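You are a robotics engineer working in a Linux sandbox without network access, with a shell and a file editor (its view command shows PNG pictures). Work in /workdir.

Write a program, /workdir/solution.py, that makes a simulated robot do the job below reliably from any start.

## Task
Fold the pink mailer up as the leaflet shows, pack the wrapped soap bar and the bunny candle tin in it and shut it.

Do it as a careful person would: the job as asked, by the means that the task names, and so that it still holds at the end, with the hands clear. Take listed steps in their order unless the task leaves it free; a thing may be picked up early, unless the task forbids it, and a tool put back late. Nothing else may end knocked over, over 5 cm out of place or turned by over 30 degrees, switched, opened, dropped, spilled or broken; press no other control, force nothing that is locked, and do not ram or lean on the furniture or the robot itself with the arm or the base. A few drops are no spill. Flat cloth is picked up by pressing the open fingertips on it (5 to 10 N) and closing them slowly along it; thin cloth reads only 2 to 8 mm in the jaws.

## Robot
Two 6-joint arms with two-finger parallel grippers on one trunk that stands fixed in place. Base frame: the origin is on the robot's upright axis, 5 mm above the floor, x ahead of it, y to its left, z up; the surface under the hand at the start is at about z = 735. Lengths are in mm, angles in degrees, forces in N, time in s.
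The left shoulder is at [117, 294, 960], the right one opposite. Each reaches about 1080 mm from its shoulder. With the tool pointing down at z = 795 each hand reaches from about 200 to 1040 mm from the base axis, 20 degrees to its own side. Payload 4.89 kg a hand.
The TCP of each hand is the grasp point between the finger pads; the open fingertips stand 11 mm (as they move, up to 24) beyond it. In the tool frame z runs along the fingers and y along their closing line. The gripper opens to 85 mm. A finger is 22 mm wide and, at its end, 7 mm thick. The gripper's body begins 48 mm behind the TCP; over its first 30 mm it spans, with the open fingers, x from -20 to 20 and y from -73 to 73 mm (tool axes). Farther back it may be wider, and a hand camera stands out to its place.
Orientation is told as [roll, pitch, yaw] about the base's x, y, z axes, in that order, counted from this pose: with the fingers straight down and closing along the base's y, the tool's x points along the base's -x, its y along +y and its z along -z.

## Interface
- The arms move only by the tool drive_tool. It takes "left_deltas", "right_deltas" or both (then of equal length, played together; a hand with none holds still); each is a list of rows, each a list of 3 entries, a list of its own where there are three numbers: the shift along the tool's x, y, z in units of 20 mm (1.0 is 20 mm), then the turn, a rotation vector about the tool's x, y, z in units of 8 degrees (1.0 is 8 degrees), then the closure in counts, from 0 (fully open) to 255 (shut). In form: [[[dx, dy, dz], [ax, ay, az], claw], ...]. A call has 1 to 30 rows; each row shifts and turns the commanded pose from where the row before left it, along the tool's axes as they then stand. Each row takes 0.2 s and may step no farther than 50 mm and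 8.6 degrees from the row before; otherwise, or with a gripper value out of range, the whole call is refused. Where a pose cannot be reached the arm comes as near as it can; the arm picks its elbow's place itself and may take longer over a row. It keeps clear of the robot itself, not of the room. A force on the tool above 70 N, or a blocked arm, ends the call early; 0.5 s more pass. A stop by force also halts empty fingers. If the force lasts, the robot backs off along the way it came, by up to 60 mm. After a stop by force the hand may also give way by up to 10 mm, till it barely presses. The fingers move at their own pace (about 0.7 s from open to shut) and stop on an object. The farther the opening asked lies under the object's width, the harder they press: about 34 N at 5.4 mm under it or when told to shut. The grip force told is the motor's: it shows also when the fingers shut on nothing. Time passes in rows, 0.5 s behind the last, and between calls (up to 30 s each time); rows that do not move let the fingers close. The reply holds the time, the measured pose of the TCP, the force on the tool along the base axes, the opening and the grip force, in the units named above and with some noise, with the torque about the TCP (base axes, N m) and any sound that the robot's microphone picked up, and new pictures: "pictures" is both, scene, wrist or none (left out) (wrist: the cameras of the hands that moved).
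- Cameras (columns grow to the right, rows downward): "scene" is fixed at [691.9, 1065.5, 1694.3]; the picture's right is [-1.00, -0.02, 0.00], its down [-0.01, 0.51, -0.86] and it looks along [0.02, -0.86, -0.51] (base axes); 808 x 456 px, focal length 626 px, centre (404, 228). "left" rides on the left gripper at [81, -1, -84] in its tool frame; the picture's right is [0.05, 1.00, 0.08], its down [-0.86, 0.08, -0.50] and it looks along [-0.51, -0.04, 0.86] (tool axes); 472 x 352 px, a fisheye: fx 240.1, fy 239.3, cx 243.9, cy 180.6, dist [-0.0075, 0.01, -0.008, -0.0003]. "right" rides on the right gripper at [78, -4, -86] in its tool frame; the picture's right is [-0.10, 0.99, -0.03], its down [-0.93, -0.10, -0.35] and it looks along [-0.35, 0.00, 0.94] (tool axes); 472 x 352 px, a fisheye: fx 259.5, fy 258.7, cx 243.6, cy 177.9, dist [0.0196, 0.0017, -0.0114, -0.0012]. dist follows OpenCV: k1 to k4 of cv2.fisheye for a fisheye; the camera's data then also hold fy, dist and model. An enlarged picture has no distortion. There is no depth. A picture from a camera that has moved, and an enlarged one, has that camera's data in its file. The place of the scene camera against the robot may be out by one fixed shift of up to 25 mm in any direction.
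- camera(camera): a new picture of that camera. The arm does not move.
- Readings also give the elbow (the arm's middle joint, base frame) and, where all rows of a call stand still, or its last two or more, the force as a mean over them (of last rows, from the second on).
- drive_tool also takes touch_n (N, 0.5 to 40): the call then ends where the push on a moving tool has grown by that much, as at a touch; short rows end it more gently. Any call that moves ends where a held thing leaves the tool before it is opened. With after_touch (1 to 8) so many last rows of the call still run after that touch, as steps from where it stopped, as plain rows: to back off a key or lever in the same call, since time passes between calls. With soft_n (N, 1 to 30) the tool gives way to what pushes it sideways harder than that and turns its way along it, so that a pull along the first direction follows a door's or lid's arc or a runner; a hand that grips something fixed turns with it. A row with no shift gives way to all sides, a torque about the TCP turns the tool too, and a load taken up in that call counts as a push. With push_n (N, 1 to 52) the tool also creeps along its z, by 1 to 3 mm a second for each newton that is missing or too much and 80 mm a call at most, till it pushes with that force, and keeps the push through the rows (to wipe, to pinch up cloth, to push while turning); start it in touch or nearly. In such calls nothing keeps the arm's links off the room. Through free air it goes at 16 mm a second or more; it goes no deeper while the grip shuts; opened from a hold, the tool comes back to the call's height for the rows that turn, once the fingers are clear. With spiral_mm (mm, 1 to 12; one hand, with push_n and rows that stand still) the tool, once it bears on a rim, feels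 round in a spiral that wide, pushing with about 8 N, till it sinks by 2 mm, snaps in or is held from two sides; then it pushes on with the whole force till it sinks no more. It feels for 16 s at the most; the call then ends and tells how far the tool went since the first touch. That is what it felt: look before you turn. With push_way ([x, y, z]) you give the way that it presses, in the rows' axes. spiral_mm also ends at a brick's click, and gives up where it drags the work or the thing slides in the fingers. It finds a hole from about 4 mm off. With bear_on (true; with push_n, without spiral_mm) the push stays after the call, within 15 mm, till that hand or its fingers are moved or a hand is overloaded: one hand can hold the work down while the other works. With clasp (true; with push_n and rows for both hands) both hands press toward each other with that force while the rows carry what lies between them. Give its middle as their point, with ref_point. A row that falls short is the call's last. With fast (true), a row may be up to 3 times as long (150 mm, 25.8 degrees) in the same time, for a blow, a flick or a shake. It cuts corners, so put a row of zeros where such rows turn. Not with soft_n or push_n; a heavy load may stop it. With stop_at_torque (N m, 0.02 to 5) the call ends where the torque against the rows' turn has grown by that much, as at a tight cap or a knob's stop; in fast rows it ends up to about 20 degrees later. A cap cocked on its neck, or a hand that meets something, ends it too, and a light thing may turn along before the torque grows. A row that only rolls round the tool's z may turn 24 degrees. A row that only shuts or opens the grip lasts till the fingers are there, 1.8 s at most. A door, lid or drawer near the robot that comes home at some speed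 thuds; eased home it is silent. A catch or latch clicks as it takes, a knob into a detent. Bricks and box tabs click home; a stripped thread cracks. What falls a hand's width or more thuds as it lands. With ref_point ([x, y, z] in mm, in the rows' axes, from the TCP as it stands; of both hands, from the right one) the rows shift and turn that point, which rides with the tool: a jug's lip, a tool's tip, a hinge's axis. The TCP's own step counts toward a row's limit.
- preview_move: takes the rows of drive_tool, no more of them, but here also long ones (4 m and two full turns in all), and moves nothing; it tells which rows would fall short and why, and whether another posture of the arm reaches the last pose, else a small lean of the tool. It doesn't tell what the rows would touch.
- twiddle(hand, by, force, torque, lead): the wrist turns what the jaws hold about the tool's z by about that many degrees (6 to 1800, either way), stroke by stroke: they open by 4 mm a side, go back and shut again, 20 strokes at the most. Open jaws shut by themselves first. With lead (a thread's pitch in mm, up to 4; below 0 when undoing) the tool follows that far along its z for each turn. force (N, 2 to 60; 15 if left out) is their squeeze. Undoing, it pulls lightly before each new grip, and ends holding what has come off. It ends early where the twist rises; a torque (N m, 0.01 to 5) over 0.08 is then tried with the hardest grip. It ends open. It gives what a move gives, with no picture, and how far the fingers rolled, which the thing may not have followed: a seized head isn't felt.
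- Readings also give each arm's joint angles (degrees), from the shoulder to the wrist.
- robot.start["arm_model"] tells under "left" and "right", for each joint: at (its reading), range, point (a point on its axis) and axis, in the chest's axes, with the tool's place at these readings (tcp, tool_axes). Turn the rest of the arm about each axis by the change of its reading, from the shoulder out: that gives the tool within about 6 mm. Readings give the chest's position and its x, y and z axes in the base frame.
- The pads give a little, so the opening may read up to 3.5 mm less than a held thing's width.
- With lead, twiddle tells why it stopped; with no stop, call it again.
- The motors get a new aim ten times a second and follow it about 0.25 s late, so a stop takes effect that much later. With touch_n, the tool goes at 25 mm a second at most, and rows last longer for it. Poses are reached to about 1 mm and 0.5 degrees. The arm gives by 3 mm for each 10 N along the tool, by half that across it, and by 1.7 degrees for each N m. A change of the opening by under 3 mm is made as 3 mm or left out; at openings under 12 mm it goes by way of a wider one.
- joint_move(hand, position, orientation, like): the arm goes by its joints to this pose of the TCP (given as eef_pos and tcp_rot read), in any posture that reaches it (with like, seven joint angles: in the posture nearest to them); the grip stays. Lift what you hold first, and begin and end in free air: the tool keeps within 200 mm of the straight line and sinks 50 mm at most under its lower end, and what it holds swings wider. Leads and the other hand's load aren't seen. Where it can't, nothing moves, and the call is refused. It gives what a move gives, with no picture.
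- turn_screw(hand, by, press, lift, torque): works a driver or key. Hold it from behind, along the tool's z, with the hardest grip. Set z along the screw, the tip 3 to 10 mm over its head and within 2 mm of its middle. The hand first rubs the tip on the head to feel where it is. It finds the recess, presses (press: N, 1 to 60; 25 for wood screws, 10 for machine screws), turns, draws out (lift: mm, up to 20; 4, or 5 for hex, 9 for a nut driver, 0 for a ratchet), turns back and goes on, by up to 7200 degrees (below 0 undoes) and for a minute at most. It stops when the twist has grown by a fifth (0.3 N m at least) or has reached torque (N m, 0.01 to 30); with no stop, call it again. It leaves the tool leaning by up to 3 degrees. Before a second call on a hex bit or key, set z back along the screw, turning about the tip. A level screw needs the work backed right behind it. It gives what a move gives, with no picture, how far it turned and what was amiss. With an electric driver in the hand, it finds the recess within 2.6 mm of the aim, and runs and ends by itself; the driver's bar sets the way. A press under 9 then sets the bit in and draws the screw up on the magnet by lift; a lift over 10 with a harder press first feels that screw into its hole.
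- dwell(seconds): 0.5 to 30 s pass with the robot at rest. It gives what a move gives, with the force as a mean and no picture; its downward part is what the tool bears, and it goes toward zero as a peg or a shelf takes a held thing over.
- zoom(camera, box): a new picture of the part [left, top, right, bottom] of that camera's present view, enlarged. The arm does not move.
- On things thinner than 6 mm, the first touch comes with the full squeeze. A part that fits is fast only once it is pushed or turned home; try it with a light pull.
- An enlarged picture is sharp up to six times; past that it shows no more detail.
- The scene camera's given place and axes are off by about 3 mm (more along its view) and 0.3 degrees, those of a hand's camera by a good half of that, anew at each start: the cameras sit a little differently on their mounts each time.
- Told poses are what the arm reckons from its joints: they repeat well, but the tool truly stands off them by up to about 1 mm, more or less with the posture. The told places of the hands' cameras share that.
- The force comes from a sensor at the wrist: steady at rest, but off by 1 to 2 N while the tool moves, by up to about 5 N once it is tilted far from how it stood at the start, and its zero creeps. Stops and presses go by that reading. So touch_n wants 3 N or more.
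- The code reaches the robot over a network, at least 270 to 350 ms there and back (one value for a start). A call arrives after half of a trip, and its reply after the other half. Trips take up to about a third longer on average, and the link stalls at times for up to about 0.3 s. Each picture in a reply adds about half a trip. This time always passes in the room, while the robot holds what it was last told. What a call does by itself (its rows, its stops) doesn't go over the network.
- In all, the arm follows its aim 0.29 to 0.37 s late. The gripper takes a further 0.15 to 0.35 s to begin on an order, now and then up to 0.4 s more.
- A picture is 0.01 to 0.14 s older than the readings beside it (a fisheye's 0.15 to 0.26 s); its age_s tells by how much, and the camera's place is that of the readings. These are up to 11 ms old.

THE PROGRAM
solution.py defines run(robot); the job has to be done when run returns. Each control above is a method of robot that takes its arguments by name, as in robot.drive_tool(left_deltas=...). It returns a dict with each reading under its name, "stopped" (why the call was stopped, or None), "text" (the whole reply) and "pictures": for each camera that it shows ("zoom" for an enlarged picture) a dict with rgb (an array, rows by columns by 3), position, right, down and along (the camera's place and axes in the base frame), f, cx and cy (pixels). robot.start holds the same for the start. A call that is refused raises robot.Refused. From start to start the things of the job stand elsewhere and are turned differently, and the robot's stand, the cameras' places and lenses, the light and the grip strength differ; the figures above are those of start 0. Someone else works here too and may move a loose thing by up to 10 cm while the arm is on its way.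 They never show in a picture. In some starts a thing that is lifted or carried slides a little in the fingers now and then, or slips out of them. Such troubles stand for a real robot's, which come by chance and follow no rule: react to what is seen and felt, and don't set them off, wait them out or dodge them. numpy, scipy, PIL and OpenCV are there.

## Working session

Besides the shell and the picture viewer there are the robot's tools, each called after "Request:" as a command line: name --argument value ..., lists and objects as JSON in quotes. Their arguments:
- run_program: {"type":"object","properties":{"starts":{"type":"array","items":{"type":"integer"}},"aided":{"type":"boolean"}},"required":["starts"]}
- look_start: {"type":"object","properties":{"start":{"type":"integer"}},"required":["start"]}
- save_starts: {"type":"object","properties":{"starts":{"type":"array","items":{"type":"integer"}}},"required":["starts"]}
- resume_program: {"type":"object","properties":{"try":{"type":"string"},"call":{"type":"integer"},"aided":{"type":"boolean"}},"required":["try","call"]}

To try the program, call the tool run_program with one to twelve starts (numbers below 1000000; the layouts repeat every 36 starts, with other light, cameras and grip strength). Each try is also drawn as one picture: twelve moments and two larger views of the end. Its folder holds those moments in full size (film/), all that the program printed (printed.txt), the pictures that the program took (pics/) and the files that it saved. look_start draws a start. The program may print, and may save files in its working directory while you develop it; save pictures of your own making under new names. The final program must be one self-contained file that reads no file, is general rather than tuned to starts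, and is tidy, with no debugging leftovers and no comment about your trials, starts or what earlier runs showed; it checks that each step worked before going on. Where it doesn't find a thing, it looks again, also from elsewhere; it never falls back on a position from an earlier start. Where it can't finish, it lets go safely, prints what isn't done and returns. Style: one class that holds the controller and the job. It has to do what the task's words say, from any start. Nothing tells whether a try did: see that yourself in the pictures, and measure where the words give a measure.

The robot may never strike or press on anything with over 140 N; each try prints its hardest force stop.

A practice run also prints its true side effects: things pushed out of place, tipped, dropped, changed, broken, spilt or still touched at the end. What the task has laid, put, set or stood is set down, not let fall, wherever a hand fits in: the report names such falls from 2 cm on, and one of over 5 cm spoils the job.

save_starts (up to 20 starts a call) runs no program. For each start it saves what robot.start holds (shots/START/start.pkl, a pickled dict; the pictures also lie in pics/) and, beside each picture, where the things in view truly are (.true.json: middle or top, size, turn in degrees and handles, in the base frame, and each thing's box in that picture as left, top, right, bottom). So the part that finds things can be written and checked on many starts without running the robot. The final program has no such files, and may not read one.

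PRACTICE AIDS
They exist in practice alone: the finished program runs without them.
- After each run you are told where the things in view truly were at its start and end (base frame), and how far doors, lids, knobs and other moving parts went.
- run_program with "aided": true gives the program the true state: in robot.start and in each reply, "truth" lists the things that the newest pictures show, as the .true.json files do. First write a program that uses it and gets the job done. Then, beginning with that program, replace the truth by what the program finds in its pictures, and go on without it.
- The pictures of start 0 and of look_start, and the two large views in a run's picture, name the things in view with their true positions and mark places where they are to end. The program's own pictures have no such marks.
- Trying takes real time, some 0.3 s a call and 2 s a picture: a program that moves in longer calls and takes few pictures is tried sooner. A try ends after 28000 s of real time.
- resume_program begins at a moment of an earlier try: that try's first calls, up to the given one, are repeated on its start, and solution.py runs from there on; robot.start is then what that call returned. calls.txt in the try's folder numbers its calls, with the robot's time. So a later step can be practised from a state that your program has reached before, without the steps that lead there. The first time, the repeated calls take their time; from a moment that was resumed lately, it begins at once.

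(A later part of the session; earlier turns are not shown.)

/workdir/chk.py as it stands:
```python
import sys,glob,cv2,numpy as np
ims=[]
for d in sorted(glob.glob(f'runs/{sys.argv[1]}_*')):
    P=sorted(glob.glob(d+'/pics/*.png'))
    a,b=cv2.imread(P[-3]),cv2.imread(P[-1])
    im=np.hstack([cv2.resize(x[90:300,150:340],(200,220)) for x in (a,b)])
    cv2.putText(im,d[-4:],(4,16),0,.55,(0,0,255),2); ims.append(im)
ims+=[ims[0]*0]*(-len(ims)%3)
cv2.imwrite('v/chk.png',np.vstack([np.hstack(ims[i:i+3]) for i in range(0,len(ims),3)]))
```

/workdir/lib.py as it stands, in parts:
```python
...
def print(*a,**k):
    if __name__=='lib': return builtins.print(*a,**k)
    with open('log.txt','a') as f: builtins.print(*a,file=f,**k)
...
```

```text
truly, at the start (base frame, mm): pink mailer middle [782.0, -11.0, 740.0], turned 36.0 degrees; wrapped soap bar middle [958.0, -259.0, 750.0], turned 111.0 degrees; pink mailer inside top [779.0, -8.0, 742.0], turned 36.0 degrees; bunny candle tin middle [837.0, 241.0, 748.0], turned 170.0 degrees; pink mailer tuck flap middle [640.0, 185.0, 740.0], turned to -0.0 degrees (shut 90.0, open 0.0); pink mailer left lid wing middle [600.0, 61.0, 740.0], turned to 0.0 degrees (shut 90.0, open 0.0); pink mailer lid middle [686.0, 122.0, 740.0], turned to -0.0 degrees (shut 90.0, open 0.0); pink mailer left inner wall middle [624.0, -124.0, 740.0], turned to -0.0 degrees (shut 90.0, open 0.0); pink mailer left wall top middle [652.0, -104.0, 740.0], turned to -0.0 degrees (shut 90.0, open 0.0); pink mailer left front ear middle [738.0, -143.0, 740.0], turned to -0.0 degrees (shut 90.0, open 0.0); pink mailer left back ear middle [643.0, -11.0, 740.0], turned to 0.0 degrees (shut 90.0, open 0.0); pink mailer left outer wall middle [680.0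, -84.0, 740.0], turned to -0.0 degrees (shut 90.0, open 0.0); pink mailer back wall middle [733.0, 56.0, 740.0], turned to -0.0 degrees (shut 90.0, open 0.0); pink mailer right lid wing middle [771.0, 184.0, 740.0], turned to 0.0 degrees (shut 90.0, open 0.0); pink mailer right back ear middle [825.0, 121.0, 740.0], turned to 0.0 degrees (shut 90.0, open 0.0); pink mailer front wall middle [830.0, -78.0, 740.0], turned to 0.0 degrees (shut 90.0, open 0.0)
truly, at the end (base frame, mm): pink mailer right wall top middle [607.0, -6.0, 803.0], turned to 91.7 degrees (shut 90.0, open 0.0); pink mailer left wall top middle [576.0, 172.0, 803.0], turned to 93.9 degrees (shut 90.0, open 0.0); pink mailer right lid wing middle [607.0, 4.0, 778.0], turned to 92.7 degrees (shut 90.0, open 0.0); pink mailer left lid wing middle [579.0, 163.0, 778.0], turned to 92.3 degrees (shut 90.0, open 0.0); pink mailer right outer wall middle [607.0, -9.0, 772.0], turned to 89.6 degrees (shut 90.0, open 0.0); pink mailer right inner wall middle [606.0, -2.0, 772.0], turned to 87.6 degrees (shut 90.0, open 0.0); pink mailer left outer wall middle [575.0, 175.0, 772.0], turned to 89.6 degrees (shut 90.0, open 0.0); pink mailer left inner wall middle [576.0, 168.0, 772.0], turned to 85.4 degrees (shut 90.0, open 0.0); pink mailer lid middle [592.0, 83.0, 801.0], turned to 91.4 degrees (shut 90.0, open 0.0); pink mailer front wall middle [540.0, 74.0, 771.0], turned to 89.2 degrees (shut 90.0, open 0.0); pink mailer back wall middle [641.0, 92.0, 772.0], turned to 91.2 degrees (shut 90.0, open 0.0); striped carousel roof middle [690.0, 516.0, 762.0], turned -103.0 degrees
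truly, parts that move: pink mailer tuck flap turns from 90 (shut) to 0 (open) degrees: -0 at the start, -0 to 114.1 on the way, 88.1 at the end; pink mailer left lid wing turns from 90 (shut) to 0 (open) degrees: 0 at the start, 0 to 162.1 on the way, 92.3 at the end; pink mailer lid turns from 90 (shut) to 0 (open) degrees: -0 at the start, -6.5 to 91.5 on the way, 91.4 at the end; pink mailer left inner wall turns from 90 (shut) to 0 (open) degrees: -0 at the start, -0 to 131.2 on the way, 85.4 at the end; pink mailer left wall top turns from 90 (shut) to 0 (open) degrees: -0 at the start, -0.8 to 94.7 on the way, 93.9 at the end; pink mailer left front ear turns from 90 (shut) to 0 (open) degrees: -0 at the start, -43.4 to 158.5 on the way, 89.4 at the end; pink mailer left back ear turns from 90 (shut) to 0 (open) degrees: 0 at the start, -46.9 to 157.7 on the way, 89.5 at the end; pink mailer left outer wall turns from 90 (shut) to 0 (open) degrees: -0 at the start, -0 to 90.5 on the way, 89.6 at the end
The mailer is packed and shut.

start 1175: the program ran to its end; ended at 892 s after 319 calls; force stops 0; side effects: none; picture: runs/085_start1175/film.png
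truly, at the start (base frame, mm): pink mailer middle [769.0, -299.0, 738.0], turned 108.0 degrees; wrapped soap bar middle [731.0, -16.0, 747.0], turned 140.0 degrees; pink mailer inside top [765.0, -300.0, 739.0], turned 108.0 degrees; bunny candle tin middle [698.0, -532.0, 745.0], turned -82.0 degrees; pink mailer right inner wall middle [708.0, -115.0, 738.0], turned to -0.0 degrees (shut 90.0, open 0.0); pink mailer right wall top middle [718.0, -147.0, 738.0], turned to -0.0 degrees (shut 90.0, open 0.0); pink mailer right outer wall middle [729.0, -180.0, 738.0], turned to -0.0 degrees (shut 90.0, open 0.0); pink mailer right back ear middle [656.0, -217.0, 738.0], turned to 0.0 degrees (shut 90.0, open 0.0); pink mailer right front ear middle [811.0, -166.0, 738.0], turned to -0.0 degrees (shut 90.0, open 0.0); pink mailer right lid wing middle [580.0, -251.0, 738.0], turned to 0.0 degrees (shut 90.0, open 0.0); striped carousel roof middle [727.0, 290.0, 760.0], turned -43.0 degrees; pink mailer tuck flap middle [539.0, -375.0, 738.0], turned to -0.0 degrees (shut 90.0, open 0.0); pink mailer left lid wing middle [646.0, -450.0, 738.0], turned to 0.0 degrees (shut 90.0, open 0.0); pink mailer lid middle [613.0, -350.0, 738.0], turned to -0.0 degrees (shut 90.0, open 0.0); pink mailer back wall middle [690.0, -325.0, 738.0], turned to -0.0 degrees (shut 90.0, open 0.0); pink mailer front wall middle [847.0, -272.0, 738.0], turned to 0.0 degrees (shut 90.0, open 0.0)
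truly, at the end (base frame, mm): pink mailer right wall top middle [493.0, -231.0, 800.0], turned to 93.1 degrees (shut 90.0, open 0.0); pink mailer left wall top middle [518.0, -52.0, 800.0], turned to 93.1 degrees (shut 90.0, open 0.0); pink mailer right lid wing middle [496.0, -221.0, 775.0], turned to 93.4 degrees (shut 90.0, open 0.0); pink mailer left lid wing middle [518.0, -61.0, 775.0], turned to 92.2 degrees (shut 90.0, open 0.0); pink mailer right outer wall middle [493.0, -234.0, 769.0], turned to 89.6 degrees (shut 90.0, open 0.0); pink mailer left outer wall middle [518.0, -49.0, 769.0], turned to 89.6 degrees (shut 90.0, open 0.0); pink mailer right inner wall middle [494.0, -227.0, 770.0], turned to 86.3 degrees (shut 90.0, open 0.0); pink mailer left inner wall middle [517.0, -56.0, 770.0], turned to 86.3 degrees (shut 90.0, open 0.0); pink mailer lid middle [506.0, -141.0, 798.0], turned to 91.4 degrees (shut 90.0, open 0.0); pink mailer front wall middle [454.0, -134.0, 769.0], turned to 89.2 degrees (shut 90.0, open 0.0); pink mailer back wall middle [556.0, -148.0, 769.0], turned to 91.2 degrees (shut 90.0, open 0.0)
truly, parts that move: pink mailer right inner wall turns from 90 (shut) to 0 (open) degrees: -0 at the start, -0 to 134.6 on the way, 86.3 at the end; pink mailer right wall top turns from 90 (shut) to 0 (open) degrees: -0 at the start, -0.7 to 94.5 on the way, 93.1 at the end; pink mailer right outer wall turns from 90 (shut) to 0 (open) degrees: -0 at the start, -0 to 90.5 on the way, 89.6 at the end; pink mailer right back ear turns from 90 (shut) to 0 (open) degrees: 0 at the start, -47 to 155.9 on the way, 89.4 at the end; pink mailer right front ear turns from 90 (shut) to 0 (open) degrees: -0 at the start, -56.5 to 161.3 on the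 way, 89.4 at the end; pink mailer right lid wing turns from 90 (shut) to 0 (open) degrees: 0 at the start, -0.4 to 163.9 on the way, 93.4 at the end; pink mailer tuck flap turns from 90 (shut) to 0 (open) degrees: -0 at the start, -0 to 116.5 on the way, 88.2 at the end; pink mailer left lid wing turns from 90 (shut) to 0 (open) degrees: 0 at the start, 0 to 162 on the way, 92.2 at the end
The mailer is packed and shut.

start 1176: the program ran to its end; ended at 843 s after 305 calls; force stops 0; side effects: none; picture: runs/085_start1176/film.png
truly, at the start (base frame, mm): pink mailer middle [767.0, -218.0, 750.0], turned 64.0 degrees; wrapped soap bar middle [892.0, 27.0, 759.0], turned 173.0 degrees; pink mailer inside top [763.0, -216.0, 752.0], turned 64.0 degrees; bunny candle tin middle [874.0, -503.0, 758.0], turned -32.0 degrees; pink mailer left lid wing middle [573.0, -241.0, 750.0], turned to 0.0 degrees (shut 90.0, open 0.0); pink mailer left back ear middle [645.0, -284.0, 750.0], turned to 0.0 degrees (shut 90.0, open 0.0); pink mailer left inner wall middle [683.0, -392.0, 750.0], turned to -0.0 degrees (shut 90.0, open 0.0); pink mailer left wall top middle [698.0, -362.0, 750.0], turned to -0.0 degrees (shut 90.0, open 0.0); pink mailer left outer wall middle [713.0, -330.0, 750.0], turned to -0.0 degrees (shut 90.0, open 0.0); pink mailer lid middle [619.0, -146.0, 750.0], turned to -0.0 degrees (shut 90.0, open 0.0); pink mailer tuck flap middle [549.0, -113.0, 750.0], turned to -0.0 degrees (shut 90.0, open 0.0); flowered carousel column middle [794.0, 478.0, 805.0], turned -81.0 degrees; pink mailer back wall middle [692.0, -182.0, 750.0], turned to -0.0 degrees (shut 90.0, open 0.0); pink mailer left front ear middle [792.0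, -355.0, 750.0], turned to -0.0 degrees (shut 90.0, open 0.0)
truly, at the end (base frame, mm): pink mailer left wall top middle [570.0, -21.0, 813.0], turned to 93.4 degrees (shut 90.0, open 0.0); pink mailer right wall top middle [553.0, -201.0, 813.0], turned to 93.1 degrees (shut 90.0, open 0.0); pink mailer left lid wing middle [570.0, -30.0, 788.0], turned to 92.1 degrees (shut 90.0, open 0.0); pink mailer right lid wing middle [555.0, -192.0, 788.0], turned to 92.7 degrees (shut 90.0, open 0.0); pink mailer left outer wall middle [570.0, -18.0, 782.0], turned to 89.6 degrees (shut 90.0, open 0.0); pink mailer right outer wall middle [553.0, -204.0, 782.0], turned to 89.6 degrees (shut 90.0, open 0.0); pink mailer left inner wall middle [569.0, -25.0, 782.0], turned to 86.0 degrees (shut 90.0, open 0.0); pink mailer right inner wall middle [553.0, -197.0, 782.0], turned to 86.2 degrees (shut 90.0, open 0.0); pink mailer lid middle [562.0, -111.0, 811.0], turned to 91.4 degrees (shut 90.0, open 0.0); pink mailer front wall middle [510.0, -106.0, 782.0], turned to 89.2 degrees (shut 90.0, open 0.0); pink mailer back wall middle [612.0, -116.0, 782.0], turned to 91.2 degrees (shut 90.0, open 0.0)
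truly, parts that move: pink mailer left lid wing turns from 90 (shut) to 0 (open) degrees: 0 at the start, 0 to 162.1 on the way, 92.1 at the end; pink mailer left back ear turns from 90 (shut) to 0 (open) degrees: 0 at the start, -25 to 155.7 on the way, 89.5 at the end; pink mailer left inner wall turns from 90 (shut) to 0 (open) degrees: -0 at the start, -0 to 130.3 on the way, 86 at the end; pink mailer left wall top turns from 90 (shut) to 0 (open) degrees: -0 at the start, -0.7 to 94.8 on the way, 93.4 at the end; pink mailer left outer wall turns from 90 (shut) to 0 (open) degrees: -0 at the start, -0 to 90.5 on the way, 89.6 at the end; pink mailer lid turns from 90 (shut) to 0 (open) degrees: -0 at the start, -2.5 to 91.5 on the way, 91.4 at the end; pink mailer tuck flap turns from 90 (shut) to 0 (open) degrees: -0 at the start, -0 to 113.4 on the way, 88.1 at the end; pink mailer back wall turns from 90 (shut) to 0 (open) degrees: -0 at the start, -0 to 147.7 on the way, 91.2 at the end
The mailer is packed and shut.

start 1177: the program ran to its end; ended at 832 s after 311 calls; force stops 0; side effects: none; picture: runs/085_start1177/film.png
truly, at the start (base frame, mm): pink mailer middle [727.0, 15.0, 746.0], turned -88.0 degrees; wrapped soap bar middle [894.0, -317.0, 754.0], turned 80.0 degrees; pink mailer inside top [731.0, 15.0, 747.0], turned -88.0 degrees; bunny candle tin middle [934.0, 290.0, 754.0], turned -136.0 degrees; pink mailer left inner wall middle [721.0, 209.0, 746.0], turned to -0.0 degrees (shut 90.0, open 0.0); pink mailer left wall top middle [722.0, 175.0, 746.0], turned to -0.0 degrees (shut 90.0, open 0.0); pink mailer left outer wall middle [724.0, 140.0, 746.0], turned to -0.0 degrees (shut 90.0, open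 0.0); pink mailer right inner wall middle [733.0, -178.0, 746.0], turned to -0.0 degrees (shut 90.0, open 0.0); pink mailer left front ear middle [642.0, 125.0, 746.0], turned to -0.0 degrees (shut 90.0, open 0.0); pink mailer left back ear middle [805.0, 130.0, 746.0], turned to 0.0 degrees (shut 90.0, open 0.0); pink mailer right wall top middle [732.0, -145.0, 746.0], turned to -0.0 degrees (shut 90.0, open 0.0); pink mailer right front ear middle [649.0, -100.0, 746.0], turned to -0.0 degrees (shut 90.0, open 0.0); pink mailer right outer wall middle [731.0, -110.0, 746.0], turned to -0.0 degrees (shut 90.0, open 0.0); pink mailer left lid wing middle [888.0, 125.0, 746.0], turned to 0.0 degrees (shut 90.0, open 0.0); pink mailer front wall middle [645.0, 13.0, 746.0], turned to 0.0 degrees (shut 90.0, open 0.0); pink mailer back wall middle [810.0, 18.0, 746.0], turned to -0.0 degrees (shut 90.0, open 0.0)
truly, at the end (base frame, mm): pink mailer right wall top middle [577.0, 7.0, 809.0], turned to 91.5 degrees (shut 90.0, open 0.0); pink mailer left wall top middle [583.0, 187.0, 809.0], turned to 93.0 degrees (shut 90.0, open 0.0); pink mailer right lid wing middle [578.0, 16.0, 783.0], turned to 93.1 degrees (shut 90.0, open 0.0); pink mailer left lid wing middle [585.0, 177.0, 784.0], turned to 94.6 degrees (shut 90.0, open 0.0); pink mailer right outer wall middle [577.0, 4.0, 778.0], turned to 89.6 degrees (shut 90.0, open 0.0); pink mailer left outer wall middle [584.0, 191.0, 778.0], turned to 89.6 degrees (shut 90.0, open 0.0); pink mailer right inner wall middle [577.0, 11.0, 778.0], turned to 87.9 degrees (shut 90.0, open 0.0); pink mailer left inner wall middle [583.0, 184.0, 778.0], turned to 86.3 degrees (shut 90.0, open 0.0); pink mailer lid middle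 [580.0, 97.0, 806.0], turned to 91.4 degrees (shut 90.0, open 0.0); pink mailer front wall middle [528.0, 99.0, 777.0], turned to 89.2 degrees (shut 90.0, open 0.0); pink mailer back wall middle [631.0, 95.0, 777.0], turned to 91.2 degrees (shut 90.0, open 0.0); striped carousel roof middle [694.0, 520.0, 767.0], turned -116.0 degrees
truly, parts that move: pink mailer left inner wall turns from 90 (shut) to 0 (open) degrees: -0 at the start, -0 to 130.5 on the way, 86.3 at the end; pink mailer left wall top turns from 90 (shut) to 0 (open) degrees: -0 at the start, -0.8 to 94.2 on the way, 93 at the end; pink mailer left outer wall turns from 90 (shut) to 0 (open) degrees: -0 at the start, -0.1 to 90.5 on the way, 89.6 at the end; pink mailer right inner wall turns from 90 (shut) to 0 (open) degrees: -0 at the start, -0 to 131.5 on the way, 87.9 at the end; pink mailer left front ear turns from 90 (shut) to 0 (open) degrees: -0 at the start, -50.1 to 159.3 on the way, 89.4 at the end; pink mailer left back ear turns from 90 (shut) to 0 (open) degrees: 0 at the start, -40.3 to 157.4 on the way, 89.5 at the end; pink mailer right wall top turns from 90 (shut) to 0 (open) degrees: -0 at the start, -0.8 to 94 on the way, 91.5 at the end; pink mailer right front ear turns from 90 (shut) to 0 (open) degrees: -0 at the start, -50.1 to 161.7 on the way, 89.4 at the end
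The mailer is packed and shut.

start 1178: the program ran to its end; ended at 831 s after 313 calls; force stops 0; side effects: none; picture: runs/085_start1178/film.png
truly, at the start (base frame, mm): pink mailer middle [681.0, -260.0, 751.0], turned 52.0 degrees; wrapped soap bar middle [807.0, -452.0, 759.0], turned -44.0 degrees; pink mailer inside top [678.0, -257.0, 752.0], turned 52.0 degrees; bunny candle tin middle [665.0, 42.0, 758.0], turned -8.0 degrees; pink mailer right lid wing middle [615.0, -76.0, 751.0], turned to 0.0 degrees (shut 90.0, open 0.0); pink mailer right back ear middle [685.0, -121.0, 751.0], turned to 0.0 degrees (shut 90.0, open 0.0); pink mailer left inner wall middle [563.0, -414.0, 751.0], turned to -0.0 degrees (shut 90.0, open 0.0); pink mailer left lid wing middle [487.0, -243.0, 751.0], turned to 0.0 degrees (shut 90.0, open 0.0); pink mailer left back ear middle [548.0, -299.0, 751.0], turned to 0.0 degrees (shut 90.0, open 0.0); pink mailer left wall top middle [584.0, -387.0, 751.0], turned to -0.0 degrees (shut 90.0, open 0.0); pink mailer right inner wall middle [799.0, -106.0, 751.0], turned to -0.0 degrees (shut 90.0, open 0.0); pink mailer tuck flap middle [489.0, -112.0, 751.0], turned to -0.0 degrees (shut 90.0, open 0.0); pink mailer lid middle [551.0, -160.0, 751.0], turned to -0.0 degrees (shut 90.0, open 0.0); pink mailer right wall top middle [779.0, -133.0, 751.0], turned to -0.0 degrees (shut 90.0, open 0.0); pink mailer left outer wall middle [605.0, -359.0, 751.0], turned to -0.0 degrees (shut 90.0, open 0.0); pink mailer right outer wall middle [757.0, -161.0, 751.0], turned to -0.0 degrees (shut 90.0, open 0.0)
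truly, at the end (base frame, mm): pink mailer left wall top middle [519.0, 44.0, 814.0], turned to 93.5 degrees (shut 90.0, open 0.0); pink mailer right wall top middle [517.0, -136.0, 814.0], turned to 92.1 degrees (shut 90.0, open 0.0); pink mailer left lid wing middle [520.0, 35.0, 789.0], turned to 92.8 degrees (shut 90.0, open 0.0); pink mailer right lid wing middle [519.0, -127.0, 789.0], turned to 93.6 degrees (shut 90.0, open 0.0); pink mailer left outer wall middle [519.0, 47.0, 783.0], turned to 89.6 degrees (shut 90.0, open 0.0); pink mailer right outer wall middle [517.0, -140.0, 783.0], turned to 89.6 degrees (shut 90.0, open 0.0); pink mailer left inner wall middle [519.0, 40.0, 783.0], turned to 85.9 degrees (shut 90.0, open 0.0); pink mailer right inner wall middle [517.0, -133.0, 783.0], turned to 87.2 degrees (shut 90.0, open 0.0); pink mailer lid middle [518.0, -46.0, 812.0], turned to 91.4 degrees (shut 90.0, open 0.0); pink mailer front wall middle [466.0, -46.0, 782.0], turned to 89.2 degrees (shut 90.0, open 0.0); pink mailer back wall middle [569.0, -47.0, 783.0], turned to 91.2 degrees (shut 90.0, open 0.0)
truly, parts that move: pink mailer right lid wing turns from 90 (shut) to 0 (open) degrees: 0 at the start, -0.5 to 164.7 on the way, 93.6 at the end; pink mailer right back ear turns from 90 (shut) to 0 (open) degrees: 0 at the start, -43.1 to 155 on the way, 89.5 at the end; pink mailer left inner wall turns from 90 (shut) to 0 (open) degrees: -0 at the start, -0 to 131.1 on the way, 85.9 at the end; pink mailer left lid wing turns from 90 (shut) to 0 (open) degrees: 0 at the start, 0 to 163.3 on the way, 92.8 at the end; pink mailer left back ear turns from 90 (shut) to 0 (open) degrees: 0 at the start, -43.1 to 156.6 on the way, 89.5 at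 the end; pink mailer left wall top turns from 90 (shut) to 0 (open) degrees: -0 at the start, -0.8 to 94.3 on the way, 93.5 at the end; pink mailer right inner wall turns from 90 (shut) to 0 (open) degrees: -0 at the start, -0 to 132.9 on the way, 87.2 at the end; pink mailer tuck flap turns from 90 (shut) to 0 (open) degrees: -0 at the start, -0 to 117.3 on the way, 88.2 at the end
The mailer is packed and shut.

start 1197: the program ran to its end; ended at 838 s after 311 calls; force stops 0; side effects: none; picture: runs/085_start1197/film.png
truly, at the start (base frame, mm): pink mailer middle [738.0, -14.0, 741.0], turned -67.0 degrees; wrapped soap bar middle [981.0, -129.0, 750.0], turned 159.0 degrees; pink mailer inside top [742.0, -12.0, 743.0], turned -67.0 degrees; bunny candle tin middle [646.0, 287.0, 749.0], turned -103.0 degrees; pink mailer left inner wall middle [663.0, 165.0, 741.0], turned to -0.0 degrees (shut 90.0, open 0.0); striped carousel roof middle [631.0, 469.0, 763.0], turned -71.0 degrees; pink mailer left wall top middle [676.0, 134.0, 741.0], turned to -0.0 degrees (shut 90.0, open 0.0); pink mailer left back ear middle [770.0, 122.0, 741.0], turned to 0.0 degrees (shut 90.0, open 0.0); pink mailer left outer wall middle [690.0, 102.0, 741.0], turned to -0.0 degrees (shut 90.0, open 0.0); pink mailer left lid wing middle [849.0, 147.0, 741.0], turned to 0.0 degrees (shut 90.0, open 0.0); pink mailer left front ear middle [619.0, 58.0, 741.0], turned to -0.0 degrees (shut 90.0, open 0.0); pink mailer front wall middle [662.0, -46.0, 741.0], turned to 0.0 degrees (shut 90.0, open 0.0); pink mailer right front ear middle [707.0, -149.0, 741.0], turned to -0.0 degrees (shut 90.0, open 0.0); flowered carousel column middle [543.0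, 578.0, 791.0], turned -125.0 degrees; carousel ceiling plate middle [843.0, 577.0, 752.0], turned -84.0 degrees; pink mailer back wall middle [815.0, 19.0, 741.0], turned to -0.0 degrees (shut 90.0, open 0.0)
truly, at the end (base frame, mm): pink mailer right wall top middle [507.0, -81.0, 804.0], turned to 91.7 degrees (shut 90.0, open 0.0); pink mailer left wall top middle [471.0, 95.0, 804.0], turned to 94.1 degrees (shut 90.0, open 0.0); pink mailer right lid wing middle [506.0, -72.0, 779.0], turned to 93.2 degrees (shut 90.0, open 0.0); pink mailer left lid wing middle [474.0, 86.0, 779.0], turned to 93.3 degrees (shut 90.0, open 0.0); pink mailer right outer wall middle [507.0, -85.0, 773.0], turned to 89.6 degrees (shut 90.0, open 0.0); pink mailer right inner wall middle [506.0, -78.0, 774.0], turned to 87.6 degrees (shut 90.0, open 0.0); pink mailer left outer wall middle [470.0, 99.0, 773.0], turned to 89.6 degrees (shut 90.0, open 0.0); pink mailer left inner wall middle [471.0, 92.0, 773.0], turned to 85.3 degrees (shut 90.0, open 0.0); pink mailer lid middle [489.0, 7.0, 802.0], turned to 91.4 degrees (shut 90.0, open 0.0); pink mailer front wall middle [438.0, -3.0, 773.0], turned to 89.2 degrees (shut 90.0, open 0.0); pink mailer back wall middle [538.0, 17.0, 773.0], turned to 91.2 degrees (shut 90.0, open 0.0)
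truly, parts that move: pink mailer left inner wall turns from 90 (shut) to 0 (open) degrees: -0 at the start, -0 to 132 on the way, 85.3 at the end; pink mailer left wall top turns from 90 (shut) to 0 (open) degrees: -0 at the start, -0.8 to 94.9 on the way, 94.1 at the end; pink mailer left back ear turns from 90 (shut) to 0 (open) degrees: 0 at the start, -45.8 to 157.6 on the way, 89.5 at the end; pink mailer left outer wall turns from 90 (shut) to 0 (open) degrees: -0 at the start, -0.1 to 90.5 on the way, 89.6 at the end; pink mailer left lid wing turns from 90 (shut) to 0 (open) degrees: 0 at the start, 0 to 163.8 on the way, 93.3 at the end; pink mailer left front ear turns from 90 (shut) to 0 (open) degrees: -0 at the start, -48.5 to 159.5 on the way, 89.4 at the end; pink mailer front wall turns from 90 (shut) to 0 (open) degrees: 0 at the start, 0 to 153.6 on the way, 89.2 at the end; pink mailer right front ear turns from 90 (shut) to 0 (open) degrees: -0 at the start, -48.5 to 159.9 on the way, 89.4 at the end
The mailer is packed and shut.
```

```bash
cd /workdir && for d in runs/085_*; do echo "$d: $(cat $d/printed.txt | tr '\n' ' ')"; done; python3 chk.py 085; tail -16 runs/085_start1173/calls.txt; ls runs/085_start1173/film
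```

```text
runs/085_start1168: The mailer is packed and shut. 
runs/085_start1169: The mailer is packed and shut. 
runs/085_start1170: The mailer is packed and shut. 
runs/085_start1171: The mailer is packed and shut. 
runs/085_start1172: The mailer is packed and shut. 
runs/085_start1173: The mailer is packed and shut. 
runs/085_start1174: The mailer is packed and shut. 
runs/085_start1175: The mailer is packed and shut. 
runs/085_start1176: The mailer is packed and shut. 
runs/085_start1177: The mailer is packed and shut. 
runs/085_start1178: The mailer is packed and shut. 
runs/085_start1197: The mailer is packed and shut. 
288 774.2 s drive_tool
289 776.0 s drive_tool
290 778.2 s drive_tool
291 780.1 s drive_tool
292 781.7 s drive_tool
293 783.1 s drive_tool
294 786.4 s drive_tool
295 788.8 s drive_tool
296 790.8 s drive_tool
297 799.5 s dwell
298 801.3 s drive_tool
299 802.8 s drive_tool
300 803.9 s drive_tool
301 806.5 s drive_tool
302 806.8 s camera
303 807.2 s camera
00_0s.png
01_28s.png
02_74s.png
03_99s.png
04_143s.png
05_181s.png
06_259s.png
07_328s.png
08_460s.png
09_573s.png
10_744s.png
11_807s.png
```

View /workdir/v/chk.png

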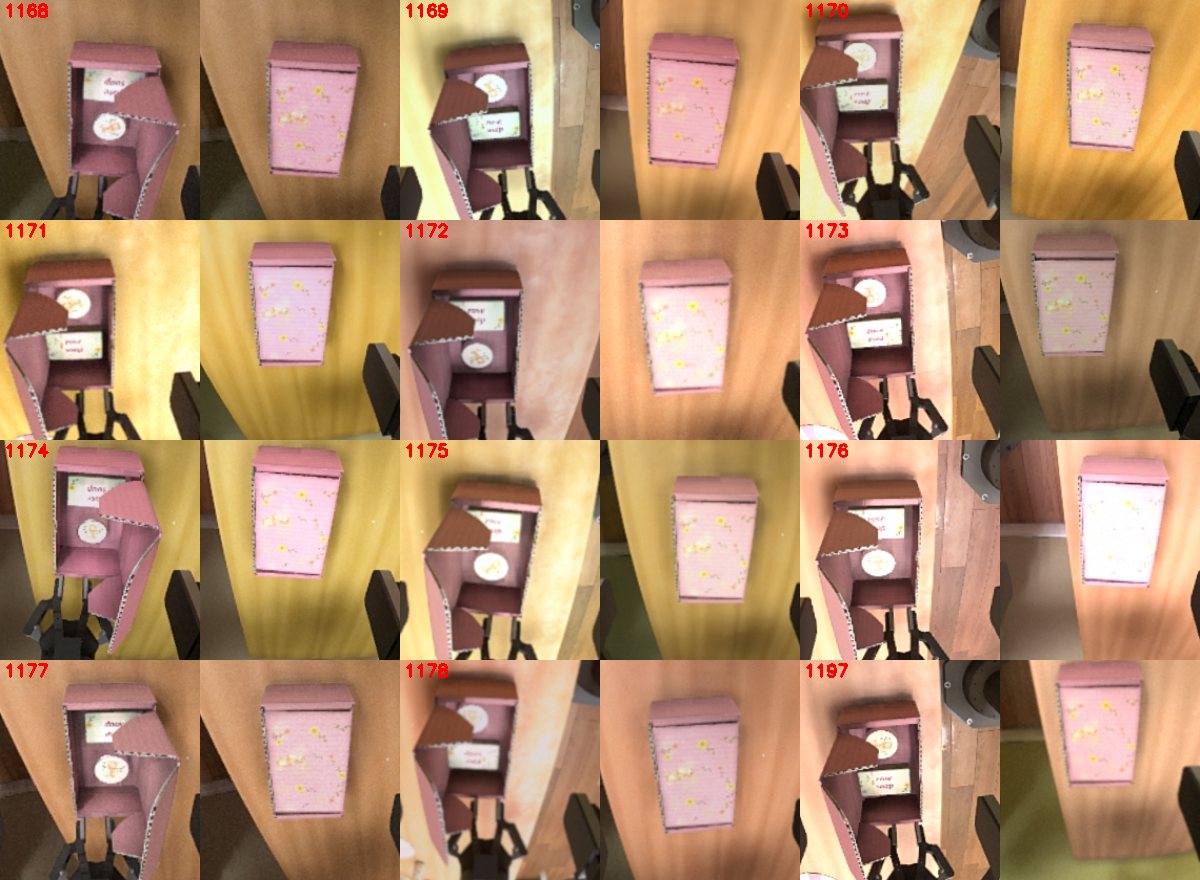

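View /workdir/runs/085_start1173/film.png

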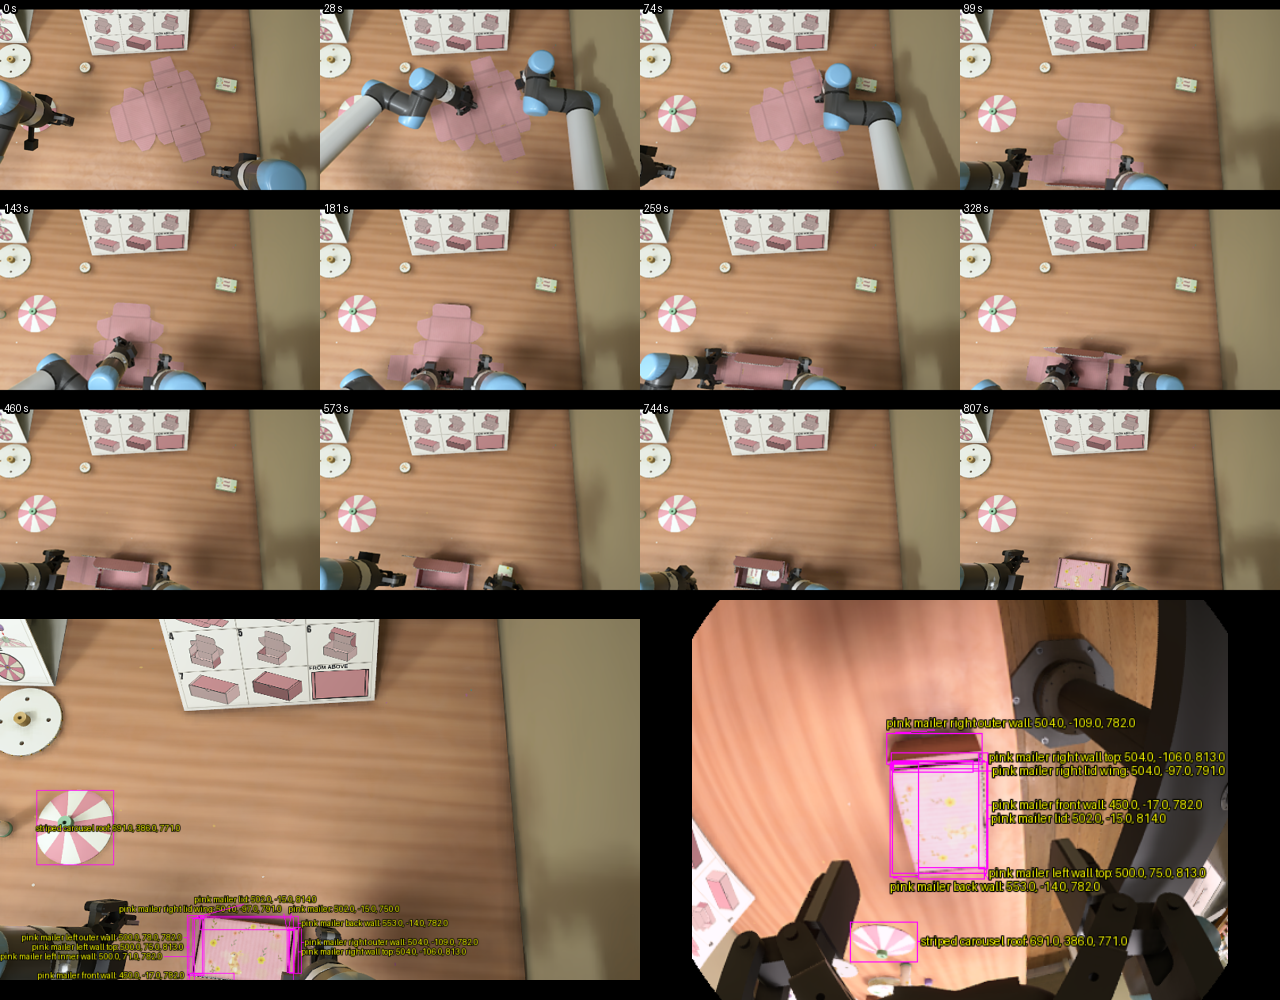

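```bash
cd /workdir && cmp solution.py final_v7.py && cat > solution.py <<'E'
def run(robot):
    for s in (0.5, 2, 5, 10, 30, 30):
        robot.dwell(seconds=s)
        r = robot.camera(camera="right")
        print(s, [(t["name"], t["now"]) for t in r["truth"] if t["name"] in ("pink mailer lid", "pink mailer tuck flap")])
E
```

```text
(no output)
```

Request:
resume_program --try "085_start1173" --call 300 --aided true

```text
start 1173: the program ran to its end; ended at 889 s after 12 calls; force stops 0; side effects: none; picture: runs/086_start1173/film.png
truly, at the start (base frame, mm): pink mailer middle [803.0, -181.0, 750.0], turned 26.0 degrees; wrapped soap bar middle [921.0, -378.0, 759.0], turned -93.0 degrees; pink mailer inside top [801.0, -177.0, 752.0], turned 26.0 degrees; bunny candle tin middle [913.0, 230.0, 757.0], turned 149.0 degrees; pink mailer left inner wall middle [628.0, -265.0, 750.0], turned to -0.0 degrees (shut 90.0, open 0.0); pink mailer tuck flap middle [698.0, 37.0, 750.0], turned to -0.0 degrees (shut 90.0, open 0.0); pink mailer left wall top middle [658.0, -250.0, 750.0], turned to -0.0 degrees (shut 90.0, open 0.0); striped carousel roof middle [691.0, 386.0, 771.0], turned -65.0 degrees; pink mailer left outer wall middle [690.0, -235.0, 750.0], turned to -0.0 degrees (shut 90.0, open 0.0); pink mailer left front ear middle [736.0, -303.0, 750.0], turned to -0.0 degrees (shut 90.0, open 0.0); pink mailer lid middle [732.0, -33.0, 750.0], turned to -0.0 degrees (shut 90.0, open 0.0); pink mailer left back ear middle [666.0, -156.0, 750.0], turned to 0.0 degrees (shut 90.0, open 0.0); pink mailer right lid wing middle [826.0, 13.0, 750.0], turned to 0.0 degrees (shut 90.0, open 0.0); pink mailer left lid wing middle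 [637.0, -78.0, 750.0], turned to 0.0 degrees (shut 90.0, open 0.0); flowered carousel column middle [664.0, 528.0, 803.0], turned -33.0 degrees; pink mailer front wall middle [838.0, -256.0, 750.0], turned to 0.0 degrees (shut 90.0, open 0.0)
truly, at the end (base frame, mm): pink mailer middle [502.0, -15.0, 750.0], turned -89.0 degrees; wrapped soap bar middle [504.0, 21.0, 762.0], turned 1.0 degrees; pink mailer inside top [506.0, -15.0, 752.0], turned -89.0 degrees; bunny candle tin middle [505.0, -51.0, 760.0], turned 177.0 degrees; pink mailer left wall top middle [500.0, 75.0, 813.0], turned to 94.5 degrees (shut 90.0, open 0.0); pink mailer lid middle [502.0, -15.0, 814.0], turned to 88.1 degrees (shut 90.0, open 0.0); pink mailer left lid wing middle [500.0, 66.0, 791.0], turned to 91.4 degrees (shut 90.0, open 0.0); pink mailer right wall top middle [504.0, -106.0, 813.0], turned to 92.9 degrees (shut 90.0, open 0.0); pink mailer tuck flap middle [453.0, -17.0, 787.0], turned to 91.5 degrees (shut 90.0, open 0.0); pink mailer left front ear middle [470.0, 74.0, 781.0], turned to 89.4 degrees (shut 90.0, open 0.0); pink mailer left outer wall middle [500.0, 78.0, 782.0], turned to 89.6 degrees (shut 90.0, open 0.0); pink mailer left inner wall middle [500.0, 71.0, 782.0], turned to 84.8 degrees (shut 90.0, open 0.0); pink mailer front wall middle [450.0, -17.0, 782.0], turned to 89.3 degrees (shut 90.0, open 0.0); pink mailer right lid wing middle [504.0, -97.0, 791.0], turned to 91.3 degrees (shut 90.0, open 0.0); pink mailer left back ear middle [528.0, 75.0, 780.0], turned to 89.5 degrees (shut 90.0, open 0.0); pink mailer right front ear middle [475.0, -106.0, 781.0], turned to 89.4 degrees (shut 90.0, open 0.0)
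truly, parts that move: pink mailer left inner wall turns from 90 (shut) to 0 (open) degrees: -0 at the start, -0 to 105 on the way, 84.8 at the end; pink mailer tuck flap turns from 90 (shut) to 0 (open) degrees: -0 at the start, -0 to 119.2 on the way, 91.5 at the end; pink mailer left wall top turns from 90 (shut) to 0 (open) degrees: -0 at the start, -0.8 to 99.2 on the way, 94.5 at the end; pink mailer left outer wall turns from 90 (shut) to 0 (open) degrees: -0 at the start, -0.1 to 90.4 on the way, 89.6 at the end; pink mailer left front ear turns from 90 (shut) to 0 (open) degrees: -0 at the start, -18 to 159.3 on the way, 89.4 at the end; pink mailer lid turns from 90 (shut) to 0 (open) degrees: -0 at the start, -3.2 to 91.5 on the way, 88.1 at the end; pink mailer left back ear turns from 90 (shut) to 0 (open) degrees: 0 at the start, -17.1 to 155 on the way, 89.5 at the end; pink mailer right lid wing turns from 90 (shut) to 0 (open) degrees: 0 at the start, 0 to 160.9 on the way, 91.3 at the end
0.5 [('pink mailer lid', 88.1), ('pink mailer tuck flap', 91.5)]
2 [('pink mailer lid', 88.1), ('pink mailer tuck flap', 91.5)]
5 [('pink mailer lid', 88.1), ('pink mailer tuck flap', 91.5)]
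10 [('pink mailer lid', 88.1), ('pink mailer tuck flap', 91.5)]
30 [('pink mailer lid', 88.1), ('pink mailer tuck flap', 91.5)]
30 [('pink mailer lid', 88.1), ('pink mailer tuck flap', 91.5)]
```

```bash
cd /workdir && cp final_v7.py solution.py && cmp solution.py runs/085_start1173/solution.py && echo "final restored"
```

```text
final restored
```

```bash
cd /workdir && cmp solution.py runs/085_start1197/solution.py && echo "same as run 085"; python3 -m py_compile solution.py && echo compiles; grep -nE "^(import|from|class) " solution.py; grep -nE "\bopen\(|pickle|truth|imwrite|imread|np\.load|np\.save|TODO|debug" solution.py; grep -n "print(" solution.py; head -12 solution.py
```

```text
same as run 085
compiles
7:import re
8:from functools import partial
9:from itertools import product
11:import cv2
12:import numpy as np
13:from scipy import ndimage
14:from scipy.optimize import least_squares
15:from scipy.spatial import KDTree
16:from scipy.spatial.transform import Rotation
602:class MailerJob:
1614:                print(f"Could not {text}: {trouble}.")
1618:                print(f"Could not get clear: {trouble}.")
1625:        print("Not done: " + ", ".join(step[0] for step in steps) + "." if steps else "The mailer is packed and shut.")
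"""Fold the pink mailer, pack the soap bar and the candle tin in it, and shut it.

Lengths are in mm and angles in degrees. A hand is named by its side g: +1 right, -1 left.
The mailer's frame has its origin under the middle of the base, X to the right and Y toward the lid.
A pose is the TCP's position, its rotation matrix and the jaws' opening.
"""
import re
from functools import partial
from itertools import product

import cv2
import numpy as np
```

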